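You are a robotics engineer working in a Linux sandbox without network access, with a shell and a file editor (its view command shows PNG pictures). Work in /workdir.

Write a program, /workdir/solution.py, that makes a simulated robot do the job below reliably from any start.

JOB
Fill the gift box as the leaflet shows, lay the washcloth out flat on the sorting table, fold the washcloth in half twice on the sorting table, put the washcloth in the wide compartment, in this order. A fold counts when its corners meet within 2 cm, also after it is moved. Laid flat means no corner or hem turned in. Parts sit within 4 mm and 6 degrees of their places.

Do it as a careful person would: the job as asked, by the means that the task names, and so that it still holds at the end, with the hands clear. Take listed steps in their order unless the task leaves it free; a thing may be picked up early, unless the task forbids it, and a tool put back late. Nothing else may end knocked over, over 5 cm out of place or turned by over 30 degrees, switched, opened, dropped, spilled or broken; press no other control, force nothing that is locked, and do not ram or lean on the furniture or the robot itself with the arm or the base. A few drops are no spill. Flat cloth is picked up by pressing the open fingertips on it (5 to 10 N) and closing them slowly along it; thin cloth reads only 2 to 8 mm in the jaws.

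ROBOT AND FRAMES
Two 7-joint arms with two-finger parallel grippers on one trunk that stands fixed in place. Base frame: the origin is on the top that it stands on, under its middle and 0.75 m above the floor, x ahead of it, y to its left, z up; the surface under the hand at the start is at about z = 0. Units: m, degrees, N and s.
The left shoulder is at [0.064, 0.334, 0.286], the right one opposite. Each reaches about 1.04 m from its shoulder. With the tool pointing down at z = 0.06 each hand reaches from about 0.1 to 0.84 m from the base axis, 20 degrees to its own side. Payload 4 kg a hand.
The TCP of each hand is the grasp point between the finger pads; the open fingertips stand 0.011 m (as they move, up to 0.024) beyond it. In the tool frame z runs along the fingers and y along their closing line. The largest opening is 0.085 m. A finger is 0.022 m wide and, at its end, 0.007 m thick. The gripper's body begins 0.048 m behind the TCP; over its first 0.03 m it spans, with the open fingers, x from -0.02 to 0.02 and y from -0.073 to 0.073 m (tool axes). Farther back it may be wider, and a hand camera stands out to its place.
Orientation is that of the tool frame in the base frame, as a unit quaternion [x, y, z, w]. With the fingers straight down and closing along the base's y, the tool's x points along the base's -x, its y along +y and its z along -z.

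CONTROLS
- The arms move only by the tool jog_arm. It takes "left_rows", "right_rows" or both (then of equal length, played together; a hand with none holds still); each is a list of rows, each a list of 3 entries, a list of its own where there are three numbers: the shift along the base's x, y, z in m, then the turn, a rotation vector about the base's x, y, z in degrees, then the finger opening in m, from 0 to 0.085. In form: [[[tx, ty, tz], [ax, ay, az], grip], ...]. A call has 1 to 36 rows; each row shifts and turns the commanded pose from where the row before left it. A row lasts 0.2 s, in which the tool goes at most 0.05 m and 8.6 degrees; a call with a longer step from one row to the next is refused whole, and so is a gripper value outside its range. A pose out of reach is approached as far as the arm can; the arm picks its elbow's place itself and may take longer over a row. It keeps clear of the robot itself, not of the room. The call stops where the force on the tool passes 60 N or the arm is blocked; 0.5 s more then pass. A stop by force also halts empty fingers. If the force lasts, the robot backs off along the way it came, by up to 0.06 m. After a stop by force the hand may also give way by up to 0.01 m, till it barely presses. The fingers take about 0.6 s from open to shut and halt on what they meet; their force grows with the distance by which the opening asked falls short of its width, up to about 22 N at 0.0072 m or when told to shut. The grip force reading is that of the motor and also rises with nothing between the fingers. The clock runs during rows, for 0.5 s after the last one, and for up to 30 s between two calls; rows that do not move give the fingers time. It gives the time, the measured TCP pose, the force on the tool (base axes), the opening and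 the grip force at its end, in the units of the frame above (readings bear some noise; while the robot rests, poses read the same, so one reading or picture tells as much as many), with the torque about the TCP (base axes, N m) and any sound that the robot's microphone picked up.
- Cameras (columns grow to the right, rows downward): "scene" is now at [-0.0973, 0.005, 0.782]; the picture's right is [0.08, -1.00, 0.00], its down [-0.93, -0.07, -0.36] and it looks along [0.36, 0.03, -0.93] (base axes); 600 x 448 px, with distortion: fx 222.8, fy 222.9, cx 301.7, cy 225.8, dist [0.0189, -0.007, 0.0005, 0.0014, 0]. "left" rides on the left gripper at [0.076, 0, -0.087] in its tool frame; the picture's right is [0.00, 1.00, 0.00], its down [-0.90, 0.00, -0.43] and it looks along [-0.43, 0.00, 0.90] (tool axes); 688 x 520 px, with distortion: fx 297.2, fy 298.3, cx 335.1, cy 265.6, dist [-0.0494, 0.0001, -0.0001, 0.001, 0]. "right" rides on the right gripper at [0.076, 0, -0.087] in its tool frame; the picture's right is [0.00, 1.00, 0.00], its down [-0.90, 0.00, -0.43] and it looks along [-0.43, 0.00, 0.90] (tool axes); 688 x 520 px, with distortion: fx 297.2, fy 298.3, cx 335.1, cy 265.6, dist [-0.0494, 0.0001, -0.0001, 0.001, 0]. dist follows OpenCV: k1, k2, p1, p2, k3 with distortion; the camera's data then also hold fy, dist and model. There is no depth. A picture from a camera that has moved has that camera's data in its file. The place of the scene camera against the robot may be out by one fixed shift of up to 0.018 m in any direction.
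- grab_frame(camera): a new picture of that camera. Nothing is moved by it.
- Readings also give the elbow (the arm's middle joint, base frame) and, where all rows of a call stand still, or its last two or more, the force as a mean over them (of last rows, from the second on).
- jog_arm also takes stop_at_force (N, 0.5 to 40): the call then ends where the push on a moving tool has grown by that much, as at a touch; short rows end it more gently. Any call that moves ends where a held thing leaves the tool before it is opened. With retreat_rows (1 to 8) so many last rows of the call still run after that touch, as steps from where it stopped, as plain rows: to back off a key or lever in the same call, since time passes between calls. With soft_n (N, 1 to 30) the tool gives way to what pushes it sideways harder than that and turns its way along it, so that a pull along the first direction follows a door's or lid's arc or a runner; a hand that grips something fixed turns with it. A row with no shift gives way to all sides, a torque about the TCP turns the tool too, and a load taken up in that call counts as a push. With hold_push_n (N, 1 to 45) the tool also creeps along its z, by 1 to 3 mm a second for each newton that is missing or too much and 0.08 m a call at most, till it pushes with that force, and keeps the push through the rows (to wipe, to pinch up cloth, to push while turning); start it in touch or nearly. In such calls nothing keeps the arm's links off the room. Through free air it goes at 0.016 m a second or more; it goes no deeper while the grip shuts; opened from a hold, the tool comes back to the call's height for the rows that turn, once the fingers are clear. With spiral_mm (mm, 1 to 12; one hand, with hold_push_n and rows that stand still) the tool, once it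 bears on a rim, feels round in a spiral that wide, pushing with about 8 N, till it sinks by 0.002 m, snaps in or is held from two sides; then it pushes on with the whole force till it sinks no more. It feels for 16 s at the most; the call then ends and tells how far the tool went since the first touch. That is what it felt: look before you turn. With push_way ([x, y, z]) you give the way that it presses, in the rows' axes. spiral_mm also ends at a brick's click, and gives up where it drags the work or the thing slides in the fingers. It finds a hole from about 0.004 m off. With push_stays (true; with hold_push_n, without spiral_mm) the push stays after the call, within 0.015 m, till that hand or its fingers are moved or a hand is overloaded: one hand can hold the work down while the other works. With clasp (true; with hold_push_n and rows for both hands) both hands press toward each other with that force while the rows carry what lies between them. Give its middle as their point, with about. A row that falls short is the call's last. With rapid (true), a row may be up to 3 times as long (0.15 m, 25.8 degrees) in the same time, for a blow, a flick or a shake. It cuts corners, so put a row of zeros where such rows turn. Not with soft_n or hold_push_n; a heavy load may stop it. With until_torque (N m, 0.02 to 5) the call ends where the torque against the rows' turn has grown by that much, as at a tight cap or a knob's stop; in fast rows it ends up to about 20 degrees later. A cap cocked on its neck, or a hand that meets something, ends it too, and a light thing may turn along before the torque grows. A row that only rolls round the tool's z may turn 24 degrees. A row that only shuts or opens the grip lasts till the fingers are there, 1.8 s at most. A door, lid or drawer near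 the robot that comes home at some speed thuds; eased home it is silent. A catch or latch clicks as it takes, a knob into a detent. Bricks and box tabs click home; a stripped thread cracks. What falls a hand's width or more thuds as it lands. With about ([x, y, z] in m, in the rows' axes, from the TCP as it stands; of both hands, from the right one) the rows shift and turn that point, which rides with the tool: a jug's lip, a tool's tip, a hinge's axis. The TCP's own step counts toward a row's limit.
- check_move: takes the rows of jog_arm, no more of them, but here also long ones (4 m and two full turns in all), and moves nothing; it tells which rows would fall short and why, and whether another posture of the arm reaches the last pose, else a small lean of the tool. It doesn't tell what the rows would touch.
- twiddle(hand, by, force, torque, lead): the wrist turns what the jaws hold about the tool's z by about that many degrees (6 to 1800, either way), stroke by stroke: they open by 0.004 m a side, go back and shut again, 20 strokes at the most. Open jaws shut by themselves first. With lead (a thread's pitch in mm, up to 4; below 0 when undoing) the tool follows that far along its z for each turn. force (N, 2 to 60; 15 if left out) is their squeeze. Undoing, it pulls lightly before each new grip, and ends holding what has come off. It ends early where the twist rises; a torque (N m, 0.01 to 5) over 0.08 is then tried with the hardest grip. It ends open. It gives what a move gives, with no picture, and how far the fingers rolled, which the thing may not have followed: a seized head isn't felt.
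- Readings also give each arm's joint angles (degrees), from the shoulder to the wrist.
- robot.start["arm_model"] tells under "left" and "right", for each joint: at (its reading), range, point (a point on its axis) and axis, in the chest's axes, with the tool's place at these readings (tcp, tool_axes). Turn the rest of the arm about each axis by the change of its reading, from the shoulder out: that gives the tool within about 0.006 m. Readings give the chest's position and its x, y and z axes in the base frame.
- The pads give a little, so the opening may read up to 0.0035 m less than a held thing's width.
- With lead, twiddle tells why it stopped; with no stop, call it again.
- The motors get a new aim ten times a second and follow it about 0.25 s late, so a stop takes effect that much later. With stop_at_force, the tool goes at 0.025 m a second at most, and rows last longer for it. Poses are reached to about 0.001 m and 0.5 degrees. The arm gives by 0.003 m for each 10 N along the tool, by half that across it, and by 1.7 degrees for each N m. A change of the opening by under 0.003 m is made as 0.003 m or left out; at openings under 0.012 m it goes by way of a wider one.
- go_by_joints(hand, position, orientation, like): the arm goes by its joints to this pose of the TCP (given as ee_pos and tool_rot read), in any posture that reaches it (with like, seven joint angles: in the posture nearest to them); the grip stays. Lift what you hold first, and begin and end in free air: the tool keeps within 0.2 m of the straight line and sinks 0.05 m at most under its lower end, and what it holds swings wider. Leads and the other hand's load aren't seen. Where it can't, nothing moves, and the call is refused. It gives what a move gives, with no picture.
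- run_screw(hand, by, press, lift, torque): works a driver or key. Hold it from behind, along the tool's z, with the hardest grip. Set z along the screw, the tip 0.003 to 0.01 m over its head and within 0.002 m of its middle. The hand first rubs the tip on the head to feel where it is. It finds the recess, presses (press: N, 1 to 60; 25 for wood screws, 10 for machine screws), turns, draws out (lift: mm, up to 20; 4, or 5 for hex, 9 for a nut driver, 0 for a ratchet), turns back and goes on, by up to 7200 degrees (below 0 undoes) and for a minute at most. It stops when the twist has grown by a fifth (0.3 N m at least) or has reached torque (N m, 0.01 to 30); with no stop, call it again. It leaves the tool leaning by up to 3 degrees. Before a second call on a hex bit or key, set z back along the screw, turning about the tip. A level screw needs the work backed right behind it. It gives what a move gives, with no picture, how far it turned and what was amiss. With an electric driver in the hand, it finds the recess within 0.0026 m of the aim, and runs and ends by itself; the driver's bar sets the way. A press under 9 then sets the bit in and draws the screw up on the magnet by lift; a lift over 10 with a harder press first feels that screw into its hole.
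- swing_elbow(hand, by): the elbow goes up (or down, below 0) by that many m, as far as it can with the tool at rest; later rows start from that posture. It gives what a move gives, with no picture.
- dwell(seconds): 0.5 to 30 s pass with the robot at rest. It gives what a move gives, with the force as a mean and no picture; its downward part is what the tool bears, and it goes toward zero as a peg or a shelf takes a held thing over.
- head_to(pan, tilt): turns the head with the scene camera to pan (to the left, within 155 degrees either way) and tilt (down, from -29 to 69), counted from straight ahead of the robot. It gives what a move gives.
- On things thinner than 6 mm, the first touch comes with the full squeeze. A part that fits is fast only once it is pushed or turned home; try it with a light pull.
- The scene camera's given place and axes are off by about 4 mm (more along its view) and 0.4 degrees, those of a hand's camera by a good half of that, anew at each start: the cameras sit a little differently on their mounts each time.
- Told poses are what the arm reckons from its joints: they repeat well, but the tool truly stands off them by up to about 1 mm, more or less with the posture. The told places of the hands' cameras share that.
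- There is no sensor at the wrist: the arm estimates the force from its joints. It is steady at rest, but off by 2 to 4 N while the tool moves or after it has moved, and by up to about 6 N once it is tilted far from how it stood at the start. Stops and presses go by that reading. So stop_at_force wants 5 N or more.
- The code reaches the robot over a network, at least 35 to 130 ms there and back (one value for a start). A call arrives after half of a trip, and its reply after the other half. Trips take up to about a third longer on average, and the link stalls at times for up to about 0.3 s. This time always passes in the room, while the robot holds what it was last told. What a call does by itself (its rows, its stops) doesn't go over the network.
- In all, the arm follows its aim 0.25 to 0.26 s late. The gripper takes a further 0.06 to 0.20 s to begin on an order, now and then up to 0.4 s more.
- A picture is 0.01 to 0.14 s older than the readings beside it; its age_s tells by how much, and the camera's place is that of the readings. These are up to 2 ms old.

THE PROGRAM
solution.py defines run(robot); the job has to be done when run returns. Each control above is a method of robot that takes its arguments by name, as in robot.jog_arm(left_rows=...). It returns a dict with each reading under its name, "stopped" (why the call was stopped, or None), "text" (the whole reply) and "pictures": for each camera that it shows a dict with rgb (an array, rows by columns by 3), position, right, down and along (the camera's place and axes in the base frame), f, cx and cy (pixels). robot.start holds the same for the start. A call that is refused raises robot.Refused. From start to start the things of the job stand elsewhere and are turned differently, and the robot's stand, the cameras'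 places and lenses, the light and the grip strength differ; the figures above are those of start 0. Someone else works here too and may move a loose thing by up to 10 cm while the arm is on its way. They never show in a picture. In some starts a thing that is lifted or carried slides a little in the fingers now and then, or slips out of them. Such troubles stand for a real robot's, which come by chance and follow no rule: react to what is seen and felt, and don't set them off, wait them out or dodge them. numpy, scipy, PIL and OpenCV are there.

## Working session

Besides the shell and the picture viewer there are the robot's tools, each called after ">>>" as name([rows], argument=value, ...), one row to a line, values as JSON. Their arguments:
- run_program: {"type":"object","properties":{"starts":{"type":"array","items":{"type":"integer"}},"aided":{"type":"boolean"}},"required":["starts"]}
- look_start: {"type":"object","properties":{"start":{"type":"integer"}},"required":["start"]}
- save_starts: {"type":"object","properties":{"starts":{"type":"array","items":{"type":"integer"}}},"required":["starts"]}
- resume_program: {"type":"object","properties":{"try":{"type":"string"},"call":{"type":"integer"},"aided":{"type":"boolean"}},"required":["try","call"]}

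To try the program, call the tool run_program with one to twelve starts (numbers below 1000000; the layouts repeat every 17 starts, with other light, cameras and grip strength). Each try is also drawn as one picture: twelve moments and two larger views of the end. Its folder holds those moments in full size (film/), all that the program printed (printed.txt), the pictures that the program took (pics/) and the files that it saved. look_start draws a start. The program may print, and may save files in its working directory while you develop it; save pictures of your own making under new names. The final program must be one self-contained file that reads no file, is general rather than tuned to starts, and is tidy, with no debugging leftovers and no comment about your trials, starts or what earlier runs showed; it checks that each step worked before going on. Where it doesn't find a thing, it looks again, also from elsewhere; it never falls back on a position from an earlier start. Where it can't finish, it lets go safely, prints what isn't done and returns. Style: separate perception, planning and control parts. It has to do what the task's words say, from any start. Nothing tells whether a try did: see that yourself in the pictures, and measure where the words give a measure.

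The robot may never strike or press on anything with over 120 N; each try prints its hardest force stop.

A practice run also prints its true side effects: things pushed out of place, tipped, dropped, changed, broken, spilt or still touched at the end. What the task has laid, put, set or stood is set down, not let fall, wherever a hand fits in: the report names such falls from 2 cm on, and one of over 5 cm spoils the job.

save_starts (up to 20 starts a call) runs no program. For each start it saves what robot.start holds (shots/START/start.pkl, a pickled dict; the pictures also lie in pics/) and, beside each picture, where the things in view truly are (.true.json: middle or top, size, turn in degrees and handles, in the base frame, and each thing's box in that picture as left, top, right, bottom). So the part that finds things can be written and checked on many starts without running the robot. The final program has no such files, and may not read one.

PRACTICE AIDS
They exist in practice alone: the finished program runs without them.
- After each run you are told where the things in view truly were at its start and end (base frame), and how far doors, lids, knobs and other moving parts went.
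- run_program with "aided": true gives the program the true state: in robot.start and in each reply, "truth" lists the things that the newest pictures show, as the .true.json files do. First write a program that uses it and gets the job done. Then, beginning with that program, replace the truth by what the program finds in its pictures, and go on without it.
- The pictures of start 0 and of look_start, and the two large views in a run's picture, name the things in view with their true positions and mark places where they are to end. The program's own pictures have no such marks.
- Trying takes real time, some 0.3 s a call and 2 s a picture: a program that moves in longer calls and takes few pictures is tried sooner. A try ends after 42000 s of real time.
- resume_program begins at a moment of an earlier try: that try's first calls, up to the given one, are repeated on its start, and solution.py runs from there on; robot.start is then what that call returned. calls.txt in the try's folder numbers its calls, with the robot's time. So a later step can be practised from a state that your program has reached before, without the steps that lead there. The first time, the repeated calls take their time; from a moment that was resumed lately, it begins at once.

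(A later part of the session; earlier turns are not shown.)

```bash
cd /workdir && cat src/k_cloth_plan.py src/n_worker.py
```

```text
# ======================================================================================
# Planning: the washcloth
# ======================================================================================

# The cloth is worked on between the camera mast and the post of the right arm.
LANE = at_height(SHOULDER["right"] * 0.45, 0)
HEM_IN_HAND = CLOTH_SIDE - 0.021


@dataclass
class Pinch:
    """One finger pins the cloth inside its rim and the other sweeps the rim against it."""
    point: np.ndarray
    inward: float
    yaw: float
    lean: np.ndarray
    depth: float = 0.028
    opening: float = 0.038
    height: float = 0.022

    def pose(self, opening, z=0.0):
        pose = Pose.from_tip(at_height(self.point + unit(self.inward) * self.depth, z),
                             self.yaw, self.lean, opening)
        across = pose.rot[:, 1] * np.sign(pose.rot[:, 1] @ unit(self.inward))
        return pose.shifted(-across * opening / 2)


def plan_pinch(room, hand, point, inward, suits=None, lean=0.0, swings=(0, 15, -15), **size):
    """The best pinch of the rim at `point` that is clear and that `suits` what follows."""
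    options = sorted(itertools.product(swings, (0, -4, 3), (0, 5, -5, 10, -10, 15, -15)),
                     key=lambda o: abs(o[0]) / 3 + abs(o[1]) + abs(o[2]))
    for swing, more, aside in options:
        way = inward + swing
        for side in (90, -90):
            pinch = Pinch(point, way, way + side,
                          unit(way) * (lean + more) + unit(way + 90) * aside, **size)
            pinch.yaw = wound(hand, pinch.pose(0.0)).yaw
            poses = [pinch.pose(pinch.opening, 0.003), pinch.pose(0.0, 0.003)]
            if (all(in_reach(hand, pose) for pose in poses + [poses[0].raised(0.07)])
                    and room.clearance(*poses) > 0.002 and (suits is None or suits(pinch))):
                return pinch
    return None


def plan_lane(room):
    """The longest free strip of table through the lane: its far end and its bearing."""
    best = None
    for way in range(-24, 13, 3):
        along = np.arange(0.1, 0.31, 0.005)
        free = room.distance(LANE + along[:, None] * unit(way) + UP * 0.01) > 0.055
        length = along[np.argmin(np.r_[free[:-1], False])]
        if best is None or length - 0.0005 * abs(way + 6) > best[0]:
            best = length - 0.0005 * abs(way + 6), LANE + unit(way) * length, way
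    return best[1:]


def plan_way(room, hand, marks, lean=(0, 0, 0)):
    """Poses through `marks`, pairs of a place for the fingertips and a yaw, leant as needed."""
    poses = []
    for tip, yaw in marks:
        pose = plan_pose(room, hand, tip, yaw, poses[-1].lean * 0.7 if poses else lean, margin=0.01)
        if pose is None:
            raise Failed("no room to carry the cloth")
        poses.append(pose)
    return poses


def plan_trail(room, lane):
    """The left hand hangs the cloth over the far end of the lane and trails it to the near end."""
    far, way = lane
    marks = [(0.0, 0.385), (0.01, 0.35), (0.12, 0.25), (0.18, 0.195), (0.24, 0.14), (0.33, 0.035)]
    return plan_way(room, "left", [(far - unit(way) * along + UP * z, way + 90 - 60 * along)
                                   for along, z in marks])


def plan_flank_pinch(room, outline, end, held):
    """A pinch for the right hand beside the trail's end, well off the cloth's diagonal."""
    axis, options = Frame(held, bearing(end.point - held)), []
    for along in (-0.08, -0.065, -0.05, 0.05, 0.065, 0.08):
        point, way = outline.line(end.index, along - 0.012, along + 0.012)
        options.append((abs(axis.to_local(point)[1]), point, bearing(way) + 90))
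    for _, point, inward in sorted(options, key=lambda option: -option[0]):
        pinch = plan_pinch(room, "right", point, inward, lambda pinch: 60 < pinch.yaw < 240)
        if pinch:
            return pinch
    return None


def plan_drape(room, spread, right_yaw):
    """Hung between the hands, the cloth is draped so that its lowest corner lands in the open."""
    shared = [(0.05, 0.31), (0.125, 0.3), (0.125, 0.26), (0.04, 0.2), (-0.025, 0.13)]
    left = [spread.at(-0.115, v, z) for v, z in shared + [(-0.1, 0.04)]]
    right = [spread.at(0.135, v, z) for v, z in shared] + [spread.at(0.115, -0.05, 0.045)]
    return {"left": plan_way(room, "left", [(tip, spread.yaw + 90) for tip in left]),
            "right": plan_way(room, "right", [(tip, right_yaw) for tip in right])}


def plan_nudge(room):
    """Poses that ease the leaflet back where it leaves too little table for the cloth, or None."""
    u, v, _ = room.leaflet.to_local(SHOULDER["right"])
    by = min(0.038, v + POST_RADIUS + CLOTH_SIDE + 0.052)
    if by < 0.008:
        return None
    z = 0.03
    touch = z * LEAFLET_RIDGE / LEAFLET_HEIGHT - 0.011
    return [wound("left", Pose.from_tip(room.leaflet.at(u, touch + push, z), room.leaflet.yaw + 90))
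            for push in (-0.015, by)]


def plan_spread(room):
    """Where the flat cloth has most room. The frame's v points from the robot to the leaflet."""
    side = np.linspace(-1, 1, 11)
    rim = np.concatenate([np.column_stack(pair) for one in (np.ones(11), -np.ones(11))
                          for pair in ((side, one), (one, side))]) * CLOTH_SIDE / 2
    rim = np.column_stack([rim, np.full(len(rim), 0.003)])
    u, v = np.meshgrid(np.arange(-0.08, 0.081, 0.008), np.arange(-0.03, 0.031, 0.002))
    shifts = np.column_stack([u.ravel(), v.ravel(), np.zeros(u.size)])
    best = None
    for turn in range(-12, 13, 3):
        post = Frame(at_height(SHOULDER["right"], 0), room.leaflet.yaw + turn)
        centres = post.to_base(shifts + [-0.05, POST_RADIUS + CLOTH_SIDE / 2 + 0.02, 0])
        points = centres[:, None] + rim @ post.axes
        far_corners = room.to_leaflet(points[:, [0, 10]]).min(1) - 0.008
        mast = np.linalg.norm(points[..., :2], axis=-1).min(1) - POST_RADIUS
        hand = room.to_robot(centres + [0.11, -CLOTH_SIDE / 2, 0.2] @ post.axes, 0.03)
        tight = np.minimum.reduce([room.distance(points).min(1), far_corners, hand])
        score = (np.minimum(tight, 0.02) + 0.15 * np.minimum(mast, 0.05)
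                 + 0.1 * np.minimum(room.to_box(points).min(1), 0.04) - 0.0001 * abs(turn))
        if best is None or score.max() > best[0]:
            best = score.max(), Frame(centres[score.argmax()], post.yaw)
    return best[1]


SIDE = {"left": -1, "right": 1}


def square_yaw(hand, pinch, hem, spread):
    """Yaw at which the hem that leaves a pinch toward `hem` runs untwisted to the other hand."""
    wanted = spread.yaw + 90 + 90 * SIDE[hand]
    pad_end = pinch.inward + math.copysign(90, wrap(hem - pinch.inward))
    return pinch.yaw + wrap(wanted - hem) + wrap(hem - pad_end)


def plan_hem_pinch(room, hand, corner, far_end, spread, either_way=True):
    """A pinch of `corner` that lets the hem toward `far_end` be laid; with its square yaw."""
    hem = bearing(far_end - corner.point)
    wanted = (0, 180) if hand == "left" and either_way else (180,)

    def suits(pinch):
        return any(abs(square_yaw(hand, pinch, hem, spread) - spread.yaw - turn) < 1
                   for turn in wanted)

    pinch = plan_pinch(room, hand, corner.point, corner.inward, suits)
    return pinch and (pinch, square_yaw(hand, pinch, hem, spread))


def plan_set_down(room, hand, tip, square, turn, lean):
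    """Pose that sets a held corner down, turned from the `square` yaw by as much of `turn` as fits."""
    for most in (15, 40):
        for share in (1.0, 0.6, 1.4, 1.8, 0.2):
            pose = plan_pose(room, hand, tip, square + turn * share, lean, (0.0, 0.018), 0.003, most)
            if pose is not None:
                return pose
    raise Failed("no room to set the cloth down")


def plan_stretch(spread, squares, width):
    """Poses in which the hands hold one hem `width` long, with the cloth hanging free."""
    return {hand: Pose.from_tip(spread.at(SIDE[hand] * width / 2 + 0.015, 0.05, 0.29),
                                squares[hand] - 20 * SIDE[hand], unit(spread.yaw - 90) * 5)
            for hand in HANDS}


def plan_lay(room, spread, squares, width):
    """Paths on which both hands hang the cloth by one hem and lay it down on `spread`."""
    hanging = CLOTH_SIDE - 0.02
    marks = [(0.09, 0.04), (0.0, 0.03), (0.0, 0.012), (0.045, -0.03), (0.09, -0.073),
             (0.135, -0.118), (0.18, -0.163), (0.215, -0.2)]
    paths = {}
    for hand, side in SIDE.items():
        def tip(along, z):
            return spread.at(side * width / 2, along - CLOTH_SIDE / 2, z)
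        end = plan_set_down(room, hand, tip(hanging + 0.003, 0.008), squares[hand], -45 * side,
                            np.zeros(3))
        yaws = np.interp([along for along, _ in marks], (0.1, hanging),
                         (squares[hand] - 20 * side, end.yaw))
        paths[hand] = plan_way(room, hand, [(tip(along, hanging + above), yaw)
                                            for (along, above), yaw in zip(marks, yaws)]) + [end]
    return paths


FOLD_ARC = [(0.115, 0.125), (0.055, 0.072), (0.012, 0.03), (0.0, 0.0)]


def plan_fold_over(room, hand, target, back, yaws):
    """Poses that carry a held edge down to `target`, coming from the bearing `back`."""
    marks = [(target + unit(back) * along + UP * above, np.interp(along, (0.02, 0.16), yaws[::-1]))
             for along, above in FOLD_ARC]
    return plan_way(room, hand, marks)


FOLDED_WIDTH = CLOTH_SIDE / 2 + 0.005


def end_pinch(strip, aside=0.045, lean=10.0):
    """The pinch for the second fold; `strip` has its origin in the middle of the open side."""
    inward = strip.yaw + 180
    return Pinch(strip.at(CLOTH_SIDE / 2, aside), inward, strip.yaw + 90, unit(inward) * lean)


def plan_strip(room, spread):
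    """Where the cloth should lie after its first fold, so that the hand gets at its far end."""
    best, half = None, CLOTH_SIDE / 2
    rim = [(u, v, 0.01) for u in np.linspace(-half, half, 7) for v in (0, 0.04, 0.09, FOLDED_WIDTH)]
    for u, v in itertools.product(np.arange(-0.06, 0.021, 0.005), np.arange(-0.04, 0.011, 0.005)):
        strip = Frame(spread.at(u, v), spread.yaw)
        pinch = end_pinch(strip)
        set_down = Pose.from_tip(strip.at(0.014 - half, 0.02, 0.016), strip.yaw + 135, grip=0.025)
        rooms = [room.distance(strip.to_base(rim)).min() - 0.008,
                 room.clearance(pinch.pose(pinch.opening, 0.003)), room.clearance(set_down) + 0.01]
        score = min(*rooms, 0.02) + 0.2 * np.minimum(rooms, 0.03).sum() - 0.02 * abs(u)
        if best is None or score > best[0]:
            best = score, strip, rooms
    print("  strip", ab(best[1].origin), np.round(best[2], 3)) #DBG
    return best[1]


def pad_pinch(pad, sides):
    """The pinch that takes all four layers, at the open edge that faces away from the box."""
    return Pinch(pad.at(0.002 - sides[0] / 2, -0.015), pad.yaw, pad.yaw + 90, unit(pad.yaw) * 20,
                 depth=0.035, opening=0.05, height=0.05)


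def plan_stow(room, pad, pinch):
    """Poses that lift the pad by one edge, hang it into the wide compartment and lay it down."""
    box, half, hanging = room.box, FOLDED_WIDTH / 2, FOLDED_WIDTH - pinch.depth + 0.012
    aside = pad.to_local(pinch.point)[1]
    start, end = pinch.pose(0.0).tip, pinch.depth - half - 0.004
    yaw = pinch.yaw + box.yaw - pad.yaw
    marks = [(start + unit(pad.yaw) * along + UP * z, pinch.yaw)
             for along, z in ((0.005, 0.045), (0.03, 0.11), (0.08, hanging + BOX_RIM + 0.025))]
    marks += [(box.at(u, WIDE_MIDDLE + aside, z), yaw) for u, z in (
        (0.05, hanging + BOX_RIM + 0.025), (0.05, hanging + BOX_FLOOR + 0.01),
        (end + 0.06, 0.105), (end + 0.018, 0.07), (end, 0.035))]
    poses = []
    for tip, yaw in marks:
        lean = pinch.lean if tip[2] < 0.08 else unit(box.yaw) * 10
        pose = plan_pose(room, "left", tip, yaw, lean, margin=-1)
        if pose is None:
            raise Failed("the compartment is out of reach")
        poses.append(pose)
    return poses

# ======================================================================================
# The job: getting to know the table
# ======================================================================================

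class Worker:
    """What the steps of the job share: the arms, the room and the ways between places."""

    def __init__(self, arms, room):
        self.arms, self.room = arms, room

    def travel(self, hand, goal, step=0.045):
        """An arm that falls short gets a second go with its elbow raised."""
        with suppress(Stopped):
            return self.arms.go(hand, *plan_route(self.room, self.arms.pose(hand), goal), step=step)
        self.arms.raise_elbow(hand)
        self.arms.go(hand, *plan_route(self.room, self.arms.pose(hand), goal), step=step)

    def park(self, hand):
        if span(self.arms.pose(hand).p, PARKED[hand].p) > 0.02:
            self.travel(hand, PARKED[hand])
            self.arms.raise_elbow(hand)

    def look_from(self, hand, pose):
        self.travel(hand, pose)
        return self.arms.look(hand)

    def look_at(self, hand, target, height, yaws):
        return self.look_from(hand, plan_view(self.room, hand, np.asarray(target), height, yaws))

    def find_leaflet(self):
        """Look from high above, ahead of the robot first and then to the sides."""
        for x, y in ((0.3, -0.13), (0.3, 0.05), (0.4, -0.25), (0.2, -0.1), (0.45, 0.1)):
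            view = self.look_at("left", (x, y, 0), 0.5, (225, 180, 270))
            fit = spot_leaflet(view, (x, y))
            if fit:
                self.room.leaflet = fit.frame
                return
        raise Failed("the leaflet is not in sight")


class Survey(Worker):

    def rise(self):
        """Nothing is known of the table yet, so the hands first go straight up."""
        poses = {hand: self.arms.pose(hand) for hand in HANDS}
        with suppress(Stopped):
            self.arms.move({hand: [pose.raised(max(0.0, 0.36 - pose.p[2]))]
                            for hand, pose in poses.items()})

    def find_box(self):
        """Measure the box; its rim and floor also tell how the right camera sits and tints."""
        for x, y in ((0.38, -0.5), (0.3, -0.35), (0.5, -0.35), (0.25, -0.6), (0.5, -0.6)):
            overview = self.look_at("right", (x, y, 0), 0.45, (45, 90, 135))
            fit = spot_box(overview, (x, y))
            if fit:
                self.room.box = box = fit.frame
                views = [self.look_at("right", box.at(0.02, -0.05, BOX_RIM), height, [box.yaw + turn])
                         for height, turn in ((0.2, 90), (0.17, 180), (0.2, 270))]
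                fit = fit_box([overview] + views, box, mount_free=True)
            if fit:
                self.room.box, self.arms.mount["right"] = fit.frame, fit.mount
                self.arms.cast["right"] = white_of(views[0], fit.frame)
                print("box", ab(fit.frame.origin), fit.frame.yaw, fit.agreement, fit.mount) #DBG
                return
        raise Failed("the gift box is not in sight")

    def adjust_left_camera(self):
        box = self.room.box
        view = self.look_at("left", box.at(0, 0.03, BOX_RIM), 0.24, [box.yaw + 180, box.yaw + 270])
        fit = fit_box([view], box, NO_PLAY, mount_free=True)
        if fit:
            self.arms.mount["left"] = fit.mount
        self.arms.cast["left"] = white_of(view, box)

    def read_leaflet(self):
        for u, height in ((0.1, 0.27), (0.13, 0.23), (-0.1, 0.27), (0.0, 0.33)):
            leaflet = self.room.leaflet
            view = self.look_at("left", leaflet.at(u, 0, 0.04), height, [leaflet.yaw + 270])
            rows = read_plan(view, leaflet)
            if rows:
                return rows
            self.find_leaflet()
        raise Failed("the leaflet's plan could not be read")
```

```bash
cd /workdir && cat src/p_cloth_job.py src/y_debug.py src/z_main.py
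```

```text
# ======================================================================================
# The job: the washcloth
# ======================================================================================

class ClothWork(Worker):

    HELD = 0.0013

    def holds(self, hand):
        return self.arms.grip[hand] == 0 and self.arms.opening(hand) > self.HELD

    def check_held(self, *hands):
        if not all(self.holds(hand) for hand in hands):
            raise Failed("the cloth slipped out of the fingers")

    def survey(self, hand, target, height=0.38, z=0.004, yaws=(45, 225, 135, 90, 180, 270)):
        """The cloth's whole outline, looked for at `target` first and then elsewhere."""
        for attempt in range(4):
            pose = plan_view(self.room, hand, at_height(target, 0), height, yaws)
            outline = find_cloth(self.look_from(hand, pose), self.room, z)
            log_outline(self.arms, hand, outline) #DBG
            if outline is not None and (outline.whole or attempt > 1):
                return outline
            if outline is None:
                outline = find_cloth(self.arms.look("scene"), self.room, on_hand=False)
            if outline is not None:
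                target = outline.centre
            height, yaws = height + 0.03, yaws[1:] + yaws[:1]
        raise Failed("the washcloth is not in sight")

    def pinch(self, hand, pinch, corner=True):
        """Take the rim; a last look from close above corrects the aim at a corner."""
        arms = self.arms
        above = pinch.pose(pinch.opening, pinch.height + 0.053)
        outline = find_cloth(self.look_from(hand, above), self.room)
        log_outline(self.arms, hand, outline) #DBG
        if outline is None or min(span(p, pinch.point) for p in outline.points) > 0.02:
            raise Failed("the cloth is no longer where it was seen")
        seen = outline.corner_near(pinch.point, 0.015) if corner else None
        if seen is not None:
            pinch = replace(pinch, point=seen.point)
        for slant in (0, 6):
            pinch = replace(pinch, lean=pinch.lean + unit(pinch.inward) * slant)
            arms.go(hand, pinch.pose(pinch.opening, pinch.height))
            if not arms.probe({hand: pinch.pose(pinch.opening, -0.008)}):
                raise Failed("the fingers did not meet the table")
            z = arms.pose(hand).tip[2] #DBG
            openings = [*np.linspace(pinch.opening, 0.38 * pinch.opening, 4), 0.0, 0.0]
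            arms.press(hand, [pinch.pose(opening) for opening in openings], force=8.0)
            print("  pinched", hand, "z %.4f" % z, "op", arms.opening(hand), "gf", arms.reading[hand + "_grip_force"], "lean", np.round(pinch.lean), true_gap(arms.pose(hand).tip)) #DBG
            if self.holds(hand):
                return pinch
            arms.go(hand, arms.pose(hand).raised(0.015))
        raise Failed("the fingers did not catch the cloth")

    def let_go(self, *hands, opening=0.025):
        """Open the hands where they are and lift them off."""
        poses = {hand: self.arms.pose(hand).opened(opening) for hand in hands}
        self.arms.move({hand: [pose, pose, pose.raised(max(0.0, 0.1 - pose.p[2]))]
                        for hand, pose in poses.items()})

    def give_up_hold(self):
        """Lower what the hands still hold onto the table, as far as they can, and let go."""
        paths = {}
        for hand in filter(self.holds, HANDS):
            pose = self.arms.pose(hand)
            tip = self.spread.at(SIDE[hand] * 0.085, 0.03, 0.04)
            low = plan_pose(self.room, hand, tip, pose.yaw, grips=(0.025,))
            if low is not None and pose.p[2] > 0.08:
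                low = low.opened(0.0)
                paths[hand] = [low.raised(pose.p[2] - low.p[2]), low]
        with suppress(Stopped):
            if paths:
                self.arms.move(paths, step=0.03)
        for hand in HANDS:
            with suppress(Stopped):
                self.let_go(hand)

    def first_pinch(self, outline, tried):
        """A pinch for the left hand at the most corner-like place of a crumpled cloth."""
        def promise(corner):
            return (min(corner.flaw, 2.5) - 15 * span(corner.point, outline.centre)
                    + 3 * sum(span(corner.point, point) < 0.02 for point in tried))

        places = [(corner.point, corner.inward) for corner in sorted(outline.corners, key=promise)]
        for index in range(0, len(outline.points), 15):
            middle, way = outline.line(index, -0.015, 0.015)
            places.append((middle, bearing(way) + 90))
        for point, inward in places:
            pinch = plan_pinch(self.room, "left", point, inward, lambda pinch: 0 < pinch.yaw < 200)
            if pinch and self.arms.can_follow({"left": [pinch.pose(pinch.opening, 0.1),
                                                        pinch.pose(pinch.opening)]}):
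                tried.append(point)
                return pinch
        raise Failed("the cloth lies where no hand gets at it")

    def outline_at(self, hand, target, height, yaws):
        pose = plan_view(self.room, hand, at_height(target, 0), height, yaws)
        outline = find_cloth(self.look_from(hand, pose), self.room)
        log_outline(self.arms, hand, outline) #DBG
        if outline is None or not outline.corners:
            raise Failed("no corner of the cloth is in sight")
        return outline

    def trail(self, pinch):
        """Hang the cloth from the left hand and draw it out; returns its outline and far end."""
        arms, way = self.arms, self.lane[1]
        self.park("right")
        self.pinch("left", pinch)
        poses = plan_trail(self.room, self.lane)
        start = arms.pose("left")
        lift = start.blend(poses[0], 0.4)
        arms.go("left", start.raised(0.04), lift.raised(0.3 - lift.p[2]), poses[0], step=0.035)
        arms.wait(0.6)
        arms.go("left", *poses[1:], step=0.03)
        self.check_held("left")
        held = arms.pose("left").tip
        outline = self.outline_at("right", held + unit(way) * 0.28, 0.25, [way + 90, way + 270])
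        end = max(outline.corners, key=lambda corner: span(corner.point, held) - 0.01 * corner.flaw)
        print(" trail length %.3f" % span(end.point, held), "held", true_gap(held), "end", true_gap(end.point), "flaw %.1f" % end.flaw) #DBG
        return outline, end

    def take_corner_and_flank(self, pinch):
        """End with a corner in the left hand and the rim near the opposite one in the right.

        What hangs lowest is always a corner, and from a corner the cloth trails longest.
        """
        for attempt in range(5):
            outline, end = self.trail(pinch)
            held = self.arms.pose("left").tip
            if span(end.point, held) > (0.3 if attempt else 0.33):
                pinch = plan_flank_pinch(self.room, outline, end, held)
                if pinch:
                    return self.pinch("right", pinch, corner=False)
            self.let_go("left")
            pinch = plan_pinch(self.room, "left", end.point, end.inward,
                               lambda pinch: 0 < pinch.yaw < 200)
            if pinch is None:
                break
        raise Failed("no corner came free")

    def draw_out_hem(self, pinch):
        """Get both ends of a hem into the hands; returns the yaws that may leave it untwisted."""
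        arms, spread = self.arms, self.spread
        pinch = self.take_corner_and_flank(pinch)
        paths = plan_drape(self.room, spread, max(pinch.yaw + spread.yaw - self.lane[1], 65))
        self.lift({hand: paths[hand][:2] for hand in HANDS})
        arms.look("left"); print("   hang", true_cloth(), [ab(arms.pose(h).tip) for h in HANDS]) #DBG
        arms.move({hand: paths[hand][2:] for hand in HANDS}, step=0.025)
        self.let_go("right")
        self.check_held("left")
        held = arms.pose("left").tip
        outline = self.outline_at("right", spread.at(0.015, 0.05), 0.22, [spread.yaw + 180])
        for corner in sorted(outline.corners, key=lambda corner: 0.015 * corner.flaw
                             - spread.to_local(corner.point)[1]):
            length = span(corner.point, held)
            print("   apex", ab(corner.point), "len %.3f ang %.0f flaw %.1f" % (length, corner.angle, corner.flaw), true_gap(corner.point)) #DBG
            if corner.flaw < 2 and 0.18 < length < CLOTH_SIDE + 0.01 and spread.to_local(corner.point)[1] > 0:
                plan = plan_hem_pinch(self.room, "right", corner, held, spread)
                if plan:
                    self.pinch("right", plan[0])
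                    return {"left": [spread.yaw + 180, spread.yaw], "right": [plan[1]]}
        raise Failed("no side corner landed in the open")

    def take_free_hem(self, outline):
        """Take both ends of a hem that lies open on the leaflet's side, if there is one."""
        for right, left in free_hems(outline):
            if abs(wrap(bearing(right.point - left.point) - self.spread.yaw)) > 50:
                continue
            plans = {"left": plan_hem_pinch(self.room, "left", left, right.point, self.spread),
                     "right": plan_hem_pinch(self.room, "right", right, left.point, self.spread)}
            if all(plans.values()):
                for hand, (pinch, _) in plans.items():
                    self.pinch(hand, pinch)
                return {hand: [square] for hand, (_, square) in plans.items()}
        return None

    def lift(self, paths):
        """Raise the cloth in both hands onto `paths` without pulling it taut on the way."""
        ways = {}
        for hand, path in paths.items():
            part_way = self.arms.pose(hand).blend(path[0], 0.3)
            ways[hand] = [part_way.raised(0.15 - part_way.p[2])] + path
        self.arms.move(ways, step=0.03)
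        self.check_held(*HANDS)

    def feel_hem(self, choices):
        """The yaws at which the hem is longest, as a twist shortens it, and its length."""
        arms, slack, felt = self.arms, HEM_IN_HAND - 0.04, []
        for yaws in itertools.product(choices["left"], choices["right"]):
            squares = dict(zip(HANDS, yaws))
            paths = {hand: [pose] for hand, pose in plan_stretch(self.spread, squares, slack).items()}
            if felt:
                arms.move(paths)
            else:
                self.lift(paths)
            arms.probe(plan_stretch(self.spread, squares, HEM_IN_HAND + 0.04), force=6.0)
            self.check_held(*HANDS)
            felt.append((arms.tips_apart(), squares))
            print(" felt %.4f" % felt[-1][0], squares, bool(arms.reading["stopped"])) #DBG
            arms.move({hand: [pose] for hand, pose in plan_stretch(self.spread, squares, slack).items()})
        length, squares = max(felt, key=lambda pair: pair[0])
        if abs(length - HEM_IN_HAND) > 0.03:
            raise Failed("the hands do not hold the ends of one hem")
        arms.move({hand: [pose] for hand, pose in plan_stretch(self.spread, squares, slack).items()})
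        return squares, length

    def lay_flat(self, choices):
        squares, length = self.feel_hem(choices)
        paths = plan_lay(self.room, self.spread, squares, min(length - 0.008, HEM_IN_HAND))
        self.arms.move({hand: paths[hand][:2] for hand in HANDS}, step=0.025)
        self.arms.wait(0.6)
        self.arms.move({hand: paths[hand][2:] for hand in HANDS}, step=0.022)
        self.check_held(*HANDS)
        self.let_go(*HANDS)

    def make_room(self):
        poses = plan_nudge(self.room)
        if poses:
            self.travel("left", poses[0])
            self.arms.go("left", poses[1], poses[1].blend(poses[0], 0.4).raised(0.03), step=0.012)
            self.find_leaflet()
        self.lane, self.spread = plan_lane(self.room), plan_spread(self.room)
        self.strip = plan_strip(self.room, self.spread)
        print("lane", ab(self.lane[0]), self.lane[1], "spread", ab(self.spread.origin), self.spread.yaw + 45) #DBG

    def flatten(self):
        tried = []
        for _ in range(10):
            try:
                self.park("right")
                outline = self.survey("left", self.spread.origin)
                corners = flat_corners(outline)
                print("survey t", self.arms.reading["t"], "area %.2f" % (outline.area / CLOTH_SIDE ** 2), "flat", corners is not None, true_cloth()) #DBG
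                if corners:
                    return outline
                self.lay_flat(self.take_free_hem(outline)
                              or self.draw_out_hem(self.first_pinch(outline, tried)))
            except Failed as trouble:
                print("Flattening starts over:", trouble)
                self.give_up_hold()
        raise Failed("the washcloth did not come to lie flat")

    def lower_corner(self, hand, expected):
        """The corner on the table near `expected`, seen by a hand that holds the cloth up."""
        for camera in (hand, OTHER[hand]):
            outline = find_cloth(self.arms.look(camera), self.room)
            log_outline(self.arms, camera, outline) #DBG
            near = [corner for corner in outline.corners if corner.flaw < 2
                    and span(corner.point, expected) < 0.06] if outline else []
            if near:
                corner = min(near, key=lambda corner: span(corner.point, expected))
                print("   lower", hand, ab(corner.point), "expected", ab(expected), "flaw %.1f" % corner.flaw, true_gap(corner.point)) #DBG
                return corner
        raise Failed("the corner to fold onto is not in sight")

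    def fold_first(self, outline, inset=(0.014, 0.021), z=0.016, ahead=-0.010):
        """Both hands take the far hem, draw the cloth away from the robot and fold it toward it."""
        arms, room, strip, half = self.arms, self.room, self.strip, CLOTH_SIDE / 2
        cloth, _ = cloth_frame(outline, self.spread.yaw)
        far = {hand: outline.corner_near(cloth.at(side * half, half), 0.04)
               for hand, side in SIDE.items()}
        plans = {hand: plan_hem_pinch(room, hand, far[hand], far[OTHER[hand]].point, cloth, False)
                 for hand in HANDS}
        if not all(plans.values()):
            raise Failed("the far corners are out of reach")
        for hand, (pinch, _) in plans.items():
            self.pinch(hand, pinch)
        width, hem = HEM_IN_HAND - 0.008, strip.to_local(cloth.at(0, half))[1]
        squares = {hand: square + strip.yaw - cloth.yaw for hand, (_, square) in plans.items()}
        arms.move({hand: plan_way(room, hand, [
            (cloth.at(side * (width - 0.008) / 2, half - 0.017, 0.03), plans[hand][1] - 35 * side),
            (strip.at(side * (width - 0.004) / 2, hem - 0.012, 0.055), squares[hand] - 25 * side),
            (strip.at(side * width / 2, 0.172, 0.14), squares[hand] + 15 * side)])
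            for hand, side in SIDE.items()}, step=0.02)
        self.check_held(*HANDS)
        lower = {hand: self.lower_corner(hand, strip.at(side * half, 0)).point
                 for hand, side in SIDE.items()}
        hem = Frame(at_height((lower["left"] + lower["right"]) / 2, 0),
                    bearing(lower["right"] - lower["left"]))
        arms.move({hand: plan_fold_over(room, hand, hem.at(side * (half - inset[0]) + ahead, inset[1], z),
                                        hem.yaw + 90, (hem.yaw + 180 + 15 * side,
                                                       hem.yaw + 180 + 45 * side))
                   for hand, side in SIDE.items()}, step=0.02)
        self.check_held(*HANDS)
        print("  tips", [ab(arms.pose(h).tip) for h in HANDS]) #DBG
        self.let_go(*HANDS)

    def fold_second(self, outline, lean=10.0, inset=0.041, z=0.026, aside=0.045):
        """The left hand takes the end near the box, draws the cloth on and folds it back."""
        arms, room, half = self.arms, self.room, CLOTH_SIDE / 2
        strip = open_side(outline, self.strip.yaw)
        pinch = self.pinch("left", end_pinch(strip, aside, lean), corner=False)
        arms.go("left", *plan_way(room, "left", [
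            (strip.at(half - 0.025, aside, 0.05), pinch.yaw),
            (strip.at(half + 0.015, aside, 0.135), pinch.yaw)], pinch.lean), step=0.02)
        self.check_held("left")
        lower = self.lower_corner("left", strip.at(-0.04, 0))
        edge = Frame(at_height(lower.point, 0), lower.inward - 45)
        print("  edge yaw", edge.yaw, strip.yaw) #DBG
        arms.go("left", *plan_fold_over(room, "left", edge.at(inset, aside, z), edge.yaw,
                                        (pinch.yaw, edge.yaw + 90)), step=0.02)
        self.check_held("left")
        print("  tip", ab(arms.pose("left").tip)) #DBG
        self.let_go("left", opening=0.03)

    def check_fold(self, target, z, most):
        """The folded cloth's outline. Corners that miss each other make it longer or wider."""
        self.park("right")
        outline = self.survey("left", target, 0.26, z)
        _, sides = cloth_frame(outline, self.strip.yaw)
        print("  FOLD rect", np.round(sides, 4), "area %.4f" % outline.area, fold_report()) #DBG
        if (sides > most).any():
            raise Failed("the corners do not meet")
        return outline

    def stow(self, outline):
        arms = self.arms
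        pad, sides = cloth_frame(outline, self.strip.yaw)
        pinch = self.pinch("left", pad_pinch(pad, sides), corner=False)
        poses = plan_stow(self.room, pad, pinch)
        arms.go("left", *poses[:3], step=0.02)
        self.check_held("left")
        print("  up", arms.opening("left")) #DBG
        arms.go("left", *poses[3:5], step=0.025)
        arms.go("left", *poses[5:], step=0.015)
        self.let_go("left", opening=0.04)
        self.look_at("left", self.room.box.at(0, WIDE_MIDDLE), 0.25, (45, 135, 225))
        print("  STOWED", fold_report(), np.round(self.room.box.to_local(true_corners()), 3).tolist()) #DBG

    def pack(self):
        self.make_room()
        for _ in range(3):
            outline = self.flatten()
            try:
                self.fold_first(outline)
                self.fold_second(self.check_fold(self.strip.at(0, 0.065), 0.012, (0.295, 0.155)))
                return self.stow(self.check_fold(self.strip.at(0.05, 0.065), 0.02, (0.165, 0.165)))
            except Failed as trouble:
                print("Folding starts over:", trouble)
                self.give_up_hold()
        raise Failed("the washcloth is not folded and packed")


import pickle, os
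DBG = dict(n=0, truth={}, verbose=False)
S2 = math.sqrt(.5)
import builtins
def print(*a):
    if os.path.exists('/workdir/src') and os.getcwd() == '/workdir': return builtins.print(*a)
    with open('log.txt', 'a') as f: builtins.print('[%d]' % DBG['n'], *a, file=f)
def ab(p): return np.round([S2 * (p[0] - p[1]), S2 * (p[0] + p[1]), p[2]], 3).tolist()
def P(a, b, z=0.0): return np.array([S2 * (a + b), S2 * (b - a), z])
def note_truth(reading):
    seen = {}
    for t in reading.get('truth') or []: seen.setdefault(t['name'], []).append(t)
    DBG['truth'].update(seen)
def log_picture(arms, camera, reply):
    DBG['n'] += 1; note_truth(reply); DBG['pic'] = reply['pictures'][camera]
    p = dict(reply['pictures'][camera]); rgb = p.pop('rgb')
    cv2.imwrite('v%03d.png' % DBG['n'], rgb[:, :, ::-1])
    pickle.dump(dict(p, truth=reply.get('truth'), camera=camera, mount=arms.mount[camera], cast=arms.cast[camera], t=arms.reading['t']), open('v%03d.pkl' % DBG['n'], 'wb'))
def log_jog(arms, steps, trouble):
    if DBG['verbose'] or (trouble and 'force on' not in trouble and 'grown' not in trouble):
        for h in steps:
            q = arms.pose(h)
            print('   jog', h, 't', arms.reading['t'], ab(q.p), 'goal', ab(steps[h][-1].p), 'yaw %.0f/%.0f' % (q.yaw, steps[h][-1].yaw), 'F', arms.force(h), 'op', arms.opening(h), (trouble or '')[:110])
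        if trouble and 'short' in trouble: print('    ', [l[:250] for l in arms.reading['text'].split('\n') if 'reach' in l])
def true_corners():
    t = DBG['truth'].get('washcloth')
    return np.array(t[0]['own_corners']) if t else None
def true_gap(p):
    C = true_corners()
    if C is None: return ''
    d = np.linalg.norm((C - p)[:, :2], axis=1); return 'c%d:%.0fmm' % (d.argmin(), d.min() * 1000)
def true_cloth():
    t = DBG['truth'].get('washcloth')
    return ('open %.2f top %.3f' % (t[0]['lies_open'], t[0]['top_z']), [ab(c) for c in t[0]['own_corners']]) if t else ''
def fold_report():
    t = DBG['truth']['washcloth'][0]; C = np.array([ab(c) for c in t['own_corners']])
    D = np.linalg.norm(C[:, None] - C[None], axis=2); H = np.linalg.norm((C[:, None] - C[None])[..., :2], axis=2); near = D < 0.1
    return 'gap3d %.3f xy %.3f top %.3f' % (D[near].max(), H[near].max(), t['top_z']), C.tolist()
def log_outline(arms, hand, outline):
    v = View(DBG['pic']); im = cv2.convertScaleAbs(v.rgb[:, :, ::-1].copy(), alpha=1.3)
    if outline is not None:
        for c in outline.corners:
            q = tuple(v.project(c.point).astype(int).tolist()); cv2.circle(im, q, 6, (0, 255, 255), 1); cv2.putText(im, '%.0f' % c.angle, (q[0] + 6, q[1]), 0, 0.45, (0, 255, 255), 1)
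    if true_corners() is not None:
        for c in true_corners(): cv2.circle(im, tuple(v.project(c).astype(int).tolist()), 2, (0, 255, 0), -1)
    cv2.imwrite('o%03d.jpg' % DBG['n'], im)
def true_leaflet(room):
    L = DBG['truth']['gift leaflet'][0]; room.leaflet = Frame(at_height(L['centre'], 0) - unit(L['yaw'] + 90) * 0.0965, L['yaw'])
def true_room(robot):
    room = Room(); note_truth(robot.start); T = DBG['truth']
    if 'gift box' not in T: T['gift box'] = [dict(centre=[0.327, -0.419, 0], yaw=-45)]
    L = T['gift leaflet'][0]; room.leaflet = Frame(at_height(L['centre'], 0) - unit(L['yaw'] + 90) * 0.0965, L['yaw'])
    B = T['gift box'][0]; room.box = Frame(at_height(B['centre'], 0), B['yaw'])
    return room


def true_part(part, frame):
    ts = DBG['truth'].get(part.name)
    if not ts: return ''
    c = frame.at(0, 0, -part.height / 2); t = min(ts, key=lambda t: math.dist(t['centre'], c)); d = (np.array(t['centre']) - c) * 1e3
    return '%s y%.1f t%s/%.1f@%.0f' % (np.round([S2 * (d[0] - d[1]), S2 * (d[0] + d[1]), d[2]], 1).tolist(), 0 if part.colour else wrap(t['yaw'] - frame.yaw, 180), t.get('tilt'), frame.tilt, bearing(frame.lean) + 45)
def true_in_hand(part, grasp, frame, arms):
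    now = arms.pose('right'); nom = grasp.pose(frame); R = now.rot @ nom.rot.T
    up = R @ frame.axes[2]
    f = Frame(now.p + R @ (frame.origin - nom.p), bearing(R @ frame.axes[0]), unit(bearing(up)) * math.degrees(math.acos(min(1, up[2]))))
    pickle.dump((part.name, part.length, part.colour, f.origin, f.yaw, f.lean, grasp.along), open('h%03d.pkl' % DBG['n'], 'wb'))
    return true_part(part, f) + ' op %.4f' % arms.opening('right')


def run(robot):
    arms, room = Arms(robot), Room()
    survey, box, cloth = Survey(arms, room), BoxWork(arms, room), ClothWork(arms, room)
    try:
        survey.rise()
        survey.find_leaflet()
        survey.park("left")
        survey.find_box()
        box.look_around()
        survey.adjust_left_camera()
        rows = survey.read_leaflet()
        survey.park("left")
        box.fill(plan_parts(rows))
        box.park("right")
        print("BOX DONE", arms.reading["t"]) #DBG
        cloth.pack()
    except Failed as trouble:
        print("Not done:", trouble)
    print("end", arms.reading["t"]) #DBG
```

```bash
cd /workdir && cat src/o_box_job.py; cat dev/run_cloth.py dev/run_box.py dev/lg.sh dev/sub.py; ls dev tmp | head -100
```

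```text
# ======================================================================================
# The job: the gift box
# ======================================================================================

class BoxWork(Worker):
    """The right hand puts the parts into the box one by one."""

    # Where to look for parts and with which yaw, in the box's frame. Strips are seen at a slant.
    JAR_VANTAGES = ((0.22, -0.02, 90), (0.25, 0.08, 270), (0.05, -0.05, 90), (0.35, -0.1, 90))
    STRIP_VANTAGES = ((0.21, 0.15, 270), (0.22, -0.1, 90), (0.1, 0.05, 180), (0.3, 0.05, 0))

    def __init__(self, arms, room):
        super().__init__(arms, room)
        self.placed = []

    def note_jars(self, view):
        """Keep track of the jars that are still to be packed."""
        jars = self.room.jars
        for colour in COLOURS.keys() - {part.colour for part in self.placed}:
            known = jars[colour].origin if colour in jars else self.room.box.at(0.22, -0.07)
            for place in sorted(spot_jars(view, colour), key=lambda place: span(place, known)):
                lid = span(place, known) < 0.3 and outline_jar([view], colour, place)
                if lid and lid_shows(view, colour, lid):
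                    jars[colour] = lid
                    break

    def look_around(self, vantage=JAR_VANTAGES[0]):
        """A picture of the parts from high above."""
        u, v, turn = vantage
        box = self.room.box
        view = self.look_at("right", box.at(u, v), 0.36, [box.yaw + turn, box.yaw + turn + 180])
        self.note_jars(view)
        return view

    def find_strip(self, part):
        """Measure a strip from beside its middle, where both ends show alike."""
        for vantage in self.STRIP_VANTAGES:
            view = self.look_around(vantage)
            strip = spot_strip(view, part.length, self.room.box.at(0.2, 0.03), 0.2, self.room.box)
            print("  rough", strip and true_part(part, strip), DBG["strip_fit"].pieces) #DBG
            if strip is None:
                continue
            side = math.copysign(1, strip.to_local(view.position)[1])
            view = self.look_at("right", strip.at(0, side * 0.045), 0.14, [strip.yaw - side * 90])
            strip = fit_strip([view], part.length, strip)
            print("  fine", strip and true_part(part, strip), DBG["strip_fit"].pieces) #DBG
            if strip:
                return strip
        raise Failed(f"the {part.name} is not in sight")

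    def find_jar(self, part):
        """Measure a jar's lid from two sides."""
        for vantage in (None, *self.JAR_VANTAGES):
            if vantage:
                self.look_around(vantage)
            if part.colour not in self.room.jars:
                continue
            views, lid = [], self.room.jars[part.colour]
            for turn in (90, 180):
                yaws = [self.room.box.yaw + turn + half for half in (0, 180)]
                views.append(self.look_from("right", plan_hover(self.room, lid.origin, yaws)))
                lid = fit_lid(views, part.colour, outline_jar(views, part.colour, lid.origin))
                print("  lid", lid and (true_part(part, lid), DBG["lid_fit"].pieces)) #DBG
                if lid is None:
                    break
            else:
                upright = Frame(lid.origin, 0.0) if lid.tilt < 5 else None
                return fit_lid(views, part.colour, upright, (0.01, 0.01, 0.005, 0, 0, 0)) or lid
        raise Failed(f"the {part.name} is not in sight")

    def take(self, part, grasp, start):
        """Grip the part; returns the grasp as it came out."""
        arms = self.arms
        pose = grasp.pose(start, grasp.wide)
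        self.travel("right", pose.shifted(start.axes[2] * 0.06))
        if part.colour and not lid_shows(arms.look("right"), part.colour, start):
            raise Failed("it has been moved")
        arms.go("right", pose.shifted(start.axes[2] * 0.03))
        if arms.probe({"right": pose}, force=8.0):
            raise Failed("something is in the fingers' way")
        arms.set_grip("right", 0.0)
        print("  gripped", arms.opening("right"), arms.force("right")) #DBG
        self.check_held(part)
        return grasp.as_taken(start, arms.pose("right"))

    def holds(self, part):
        return self.arms.grip["right"] == 0 and -0.0016 < self.arms.opening("right") - part.width < 0.003

    def check_held(self, part):
        if not self.holds(part):
            raise Failed("it is not in the fingers")

    def follow_box(self):
        """Measure the box again: it stands on a loose board."""
        view, old = self.arms.look("right"), self.room.box
        fit = fit_box([view], old)
        print("  box", fit and (np.round((fit.frame.origin - old.origin) * 1e3, 1), "%.2f" % (fit.frame.yaw - old.yaw), fit.pieces)) #DBG
        if fit is None:
            target = old.at(0, 0, BOX_RIM)
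            fit = spot_box(self.look_at("right", target, 0.35, [self.arms.pose("right").yaw]), target)
            if fit is None:
                raise Failed("the box is not in sight")
        self.room.move_box(fit.frame)

    def seat(self, part, grasp, end):
        """Lower the part till it stands; where it catches, try a little to the side."""
        arms = self.arms
        for along, across in JAR_OFFSETS if part.colour else STRIP_OFFSETS:
            seat = grasp.pose(end.moved((along, across, 0)))
            if along or across:
                above = arms.pose("right").p[2] - seat.p[2] + 0.005
                arms.go("right", arms.commanded("right").raised(0.005), seat.raised(above))
            arms.creep("right", [seat], 7.0, 0.02 if part.colour else 0.0018)
            self.check_held(part)
            print("  seat %.4f" % (arms.pose("right").p[2] - seat.p[2]), along, across, arms.force("right"), bool(arms.reading["stopped"])) #DBG
            if arms.pose("right").p[2] - seat.p[2] < 0.01:
                return
        raise Failed("it does not go in")

    def let_go(self, grasp):
        loose = self.arms.commanded("right").opened(grasp.loose)
        self.arms.go("right", loose, loose.raised(0.01), loose.raised(0.025), loose.raised(0.09))

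    def carry(self, part, grasp, start, end):
        poses = plan_carry(grasp, part, start, end)
        self.arms.go("right", *poses[:2], step=0.025)
        self.arms.look("right"); print("  lifted", true_in_hand(part, grasp, start, self.arms)) #DBG
        self.arms.go("right", *poses[2:], step=0.035)
        self.check_held(part)

    def set_in(self, part, grasp, end):
        arms = self.arms
        turn = round((end.yaw - part.goal(self.room.box).yaw) / 15) * 15
        self.follow_box()
        print("  above", true_in_hand(part, grasp, end, arms)) #DBG
        end = part.goal(self.room.box).moved((0, 0, 0), turn)
        first, *entry = plan_entry(grasp, part, end)
        arms.go("right", first.raised(0.016), first.raised(0.008), step=0.02)
        if arms.creep("right", [first] + entry, force=7.0) and not part.colour:
            arms.look("right"); print("  caught", true_in_hand(part, grasp, end, arms)) #DBG
            raise Failed("it catches on the rim")
        arms.trim("right")
        self.seat(part, grasp, end)
        print("   end off", np.round(ab((arms.pose("right").p - grasp.pose(end).p) * 1e3), 1), "%.2f" % (arms.pose("right").yaw - grasp.pose(end).yaw)) #DBG
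        arms.look("right"); print("  down", true_in_hand(part, grasp, end, arms)) #DBG
        self.let_go(grasp)
        arms.look("right"); print("  placed", true_part(part, end)) #DBG
        if min(math.dist(t["centre"], end.at(0, 0, -part.height / 2)) for t in DBG["truth"][part.name]) > 0.008: raise Exception("misplaced") #DBG

    def hand_back(self, part, grasp, start):
        """Stand a part that sits askew in the fingers down, to take it anew: a strip in its
        holder, a jar in the wide compartment."""
        arms = self.arms
        if part.colour:
            start = Frame(self.room.box.at(0, WIDE_MIDDLE, BOX_FLOOR + part.height), start.yaw)
        pose, over = arms.commanded("right"), plan_carry(grasp, part, start, start)[-1]
        arms.go("right", pose.raised(over.p[2] - pose.p[2]), over, over.raised(-0.04), step=0.03)
        arms.probe({"right": grasp.pose(start)}, force=7.0)
        arms.look("right"); print("  handed back", arms.pose("right").p[2] - grasp.pose(start).p[2], true_in_hand(part, grasp, start, arms)) #DBG
        self.let_go(grasp)

    def back_off(self):
        """Open the fingers a little and draw them straight out."""
        pose = self.arms.pose("right")
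        pose = pose.opened(max(pose.grip, min(self.arms.opening("right") + 0.01, WIDE_OPEN)))
        with suppress(Stopped):
            self.arms.go("right", pose, pose.raised(max(0.0, 0.16 - pose.p[2])), step=0.025)

    def pack(self, part):
        seen = self.find_jar(part) if part.colour else self.find_strip(part)
        self.room.jars.pop(part.colour, None)
        grasp, start, end = plan_grasp(self.room, part, seen, part.goal(self.room.box))
        grasp, box = self.take(part, grasp, start), self.room.box
        try:
            self.carry(part, grasp, start, end)
            self.set_in(part, grasp, end)
        except Failed:
            if self.holds(part):
                self.hand_back(part, grasp, start.carried(box, self.room.box))
            raise
        self.placed.append(part)
        self.room.note_packed(part)

    def fill(self, parts):
        for part in parts:
            print(part.name, "t", self.arms.reading["t"]) #DBG
            for _ in range(4):
                try:
                    self.pack(part)
                    break
                except Failed as trouble:
                    print(f"The {part.name} needs another try: {trouble}")
                    self.back_off()
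                    self.arms.look("right"); print("   truth", DBG["truth"].get(part.name)) #DBG
            else:
                raise Failed(f"the {part.name} is not in the box")




def run(robot):
    arms, room = Arms(robot), Room()
    survey, w = Survey(arms, room), ClothWork(arms, room)
    try:
        survey.rise()
        survey.find_leaflet()
        survey.park("left")
        survey.find_box()
        survey.park("right")
        survey.adjust_left_camera()
        w.pack()
    except Failed as e:
        print('FAILED', e)
    except Exception:
        import traceback; print('CRASH', traceback.format_exc())
    print('end', arms.reading['t'])
def run(robot):
    arms, room = Arms(robot), Room()
    survey, box = Survey(arms, room), BoxWork(arms, room)
    try:
        survey.rise()
        survey.find_leaflet()
        survey.park("left")
        survey.find_box()
        box.look_around()
        survey.adjust_left_camera()
        rows = survey.read_leaflet(); print(rows)
        survey.park("left")
        for part in plan_parts(rows):
            print(part.name, "t", arms.reading["t"])
            for _ in range(3):
                try:
                    box.pack(part); break
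                except Failed as trouble:
                    print(f"RETRY {part.name}: {trouble}")
                    box.back_off()
                    arms.look("right"); print("   truth", [(t["centre"], t["yaw"], t["tilt"], t["foot_top_z"]) for t in DBG["truth"].get(part.name)])
                    if "sight" in str(trouble): print("SKIP"); break
    except Failed as e:
        print('FAILED', e)
    print('end', arms.reading['t'])
#!/bin/bash
# lg.sh run start [width]
echo "== $2"; grep -v -E "^\[[0-9]+\] (box|  strip|lane|   hang|   elbow|  tips|  edge|  tip)" runs/$1_start$2/log.txt | sed -E "s/np.float64//g; s/\('open ([0-9.]+) top [0-9.]+', .*\]\]\)/open \1/; s/lean \[ ?-?0\. +-?0\. +0\.\] //; s/\{'left': \((-?[0-9]+)[^}]*\}/\1/; s/; the commanded.*//; s/ +/ /g" | cut -c1-${3:-200}
def sub(f,a,b):
    f='/workdir/src/'+f; s=open(f).read(); assert s.count(a)==1,(f,s.count(a),a); open(f,'w').write(s.replace(a,b))
def cut(f,a,b,new=''):
    f='/workdir/src/'+f; s=open(f).read(); i=s.index(a); j=s.index(b,i) if b else len(s); open(f,'w').write(s[:i]+new+s[j:])
dev:
base0.py
build.py
crop.py
data.py
layouts.py
lg.sh
mk.sh
mock.py
mont.py
run_box.py
run_cloth.py
run_flat.py
sub.py

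tmp:
a.png
b.png
c.png
count
e.py
e1.py
e2.py
e3.py
e4.py
e5.py
e6.py
e7.py
e8.py
e9.py
ed.py
lib.py
m.jpg
m.png
m1.jpg
m2.jpg
mock
place.py
pre.py
t.py
t1.py
t2.py
t3.py
t4.py
t5.py
t6.py
```

>>> resume_program(try="046_start113", call=114, aided=true)

```text
start 113: the program ran to its end; ended at 271 s after 29 calls; force stops 0; side effects: none; picture: runs/049_start113/film.png
truly, at the start (base frame, m): long strip middle [0.566, -0.481, 0.028], turned -45.0 degrees; short strip middle [0.495, -0.552, 0.028], turned -45.0 degrees; short strip middle [0.53, -0.516, 0.028], turned -45.0 degrees; pink jar middle [0.453, -0.598, 0.04], turned -7.0 degrees; yellow jar middle [0.453, -0.704, 0.04], turned -57.0 degrees; green jar middle [0.4, -0.544, 0.04], turned -32.0 degrees; purple jar middle [0.346, -0.598, 0.04], turned -107.0 degrees; orange jar middle [0.525, -0.655, 0.04], turned -140.0 degrees; blue jar middle [0.4, -0.651, 0.04], turned -82.0 degrees; washcloth middle [0.112, -0.118, 0.021], its own corners [[0.148, -0.15, 0.003], [0.105, -0.043, 0.007], [0.041, -0.136, 0.032], [0.122, -0.224, 0.003]], 28% lying open; sorting table top [0.362, -0.189, 0.0], turned -45.0 degrees; wide compartment top [0.365, -0.381, 0.01], turned -45.0 degrees; gift leaflet middle [0.394, -0.023, 0.133], turned -41.0 degrees; gift box middle [0.327, -0.419, 0.031], turned -45.0 degrees
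truly, at the end (base frame, m): long strip middle [0.566, -0.481, 0.028], turned -45.0 degrees; short strip middle [0.495, -0.552, 0.028], turned -45.0 degrees; short strip middle [0.53, -0.516, 0.028], turned -45.0 degrees; pink jar middle [0.453, -0.598, 0.04], turned -7.0 degrees; yellow jar middle [0.453, -0.704, 0.04], turned -57.0 degrees; green jar middle [0.4, -0.544, 0.04], turned -32.0 degrees; purple jar middle [0.346, -0.598, 0.04], turned -107.0 degrees; orange jar middle [0.525, -0.655, 0.04], turned -140.0 degrees; blue jar middle [0.4, -0.651, 0.04], turned -82.0 degrees; washcloth middle [0.356, -0.398, 0.025], its own corners [[0.274, -0.378, 0.013], [0.277, -0.39, 0.013], [0.278, -0.382, 0.036], [0.272, -0.372, 0.016]], 26% lying open; sorting table top [0.362, -0.189, 0.0], turned -45.0 degrees; wide compartment top [0.364, -0.38, 0.01], turned -45.0 degrees; gift box middle [0.326, -0.418, 0.031], turned -45.0 degrees; gift board middle [0.407, -0.499, 0.01], turned -45.0 degrees; gift leaflet middle [0.394, -0.023, 0.133], turned -41.0 degrees; right drawer of the table middle [0.451, -0.525, -0.095], slid to 0.0 (shut 0.0, open 0.31)
truly, parts that move: left drawer of the table slides from 0 (shut) to 310 (open) mm: 0 at the start, 0 to 0 on the way, 0 at the end; right drawer of the table slides from 0 (shut) to 310 (open) mm: 0 at the start, 0 to 0 on the way, 0 at the end
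```

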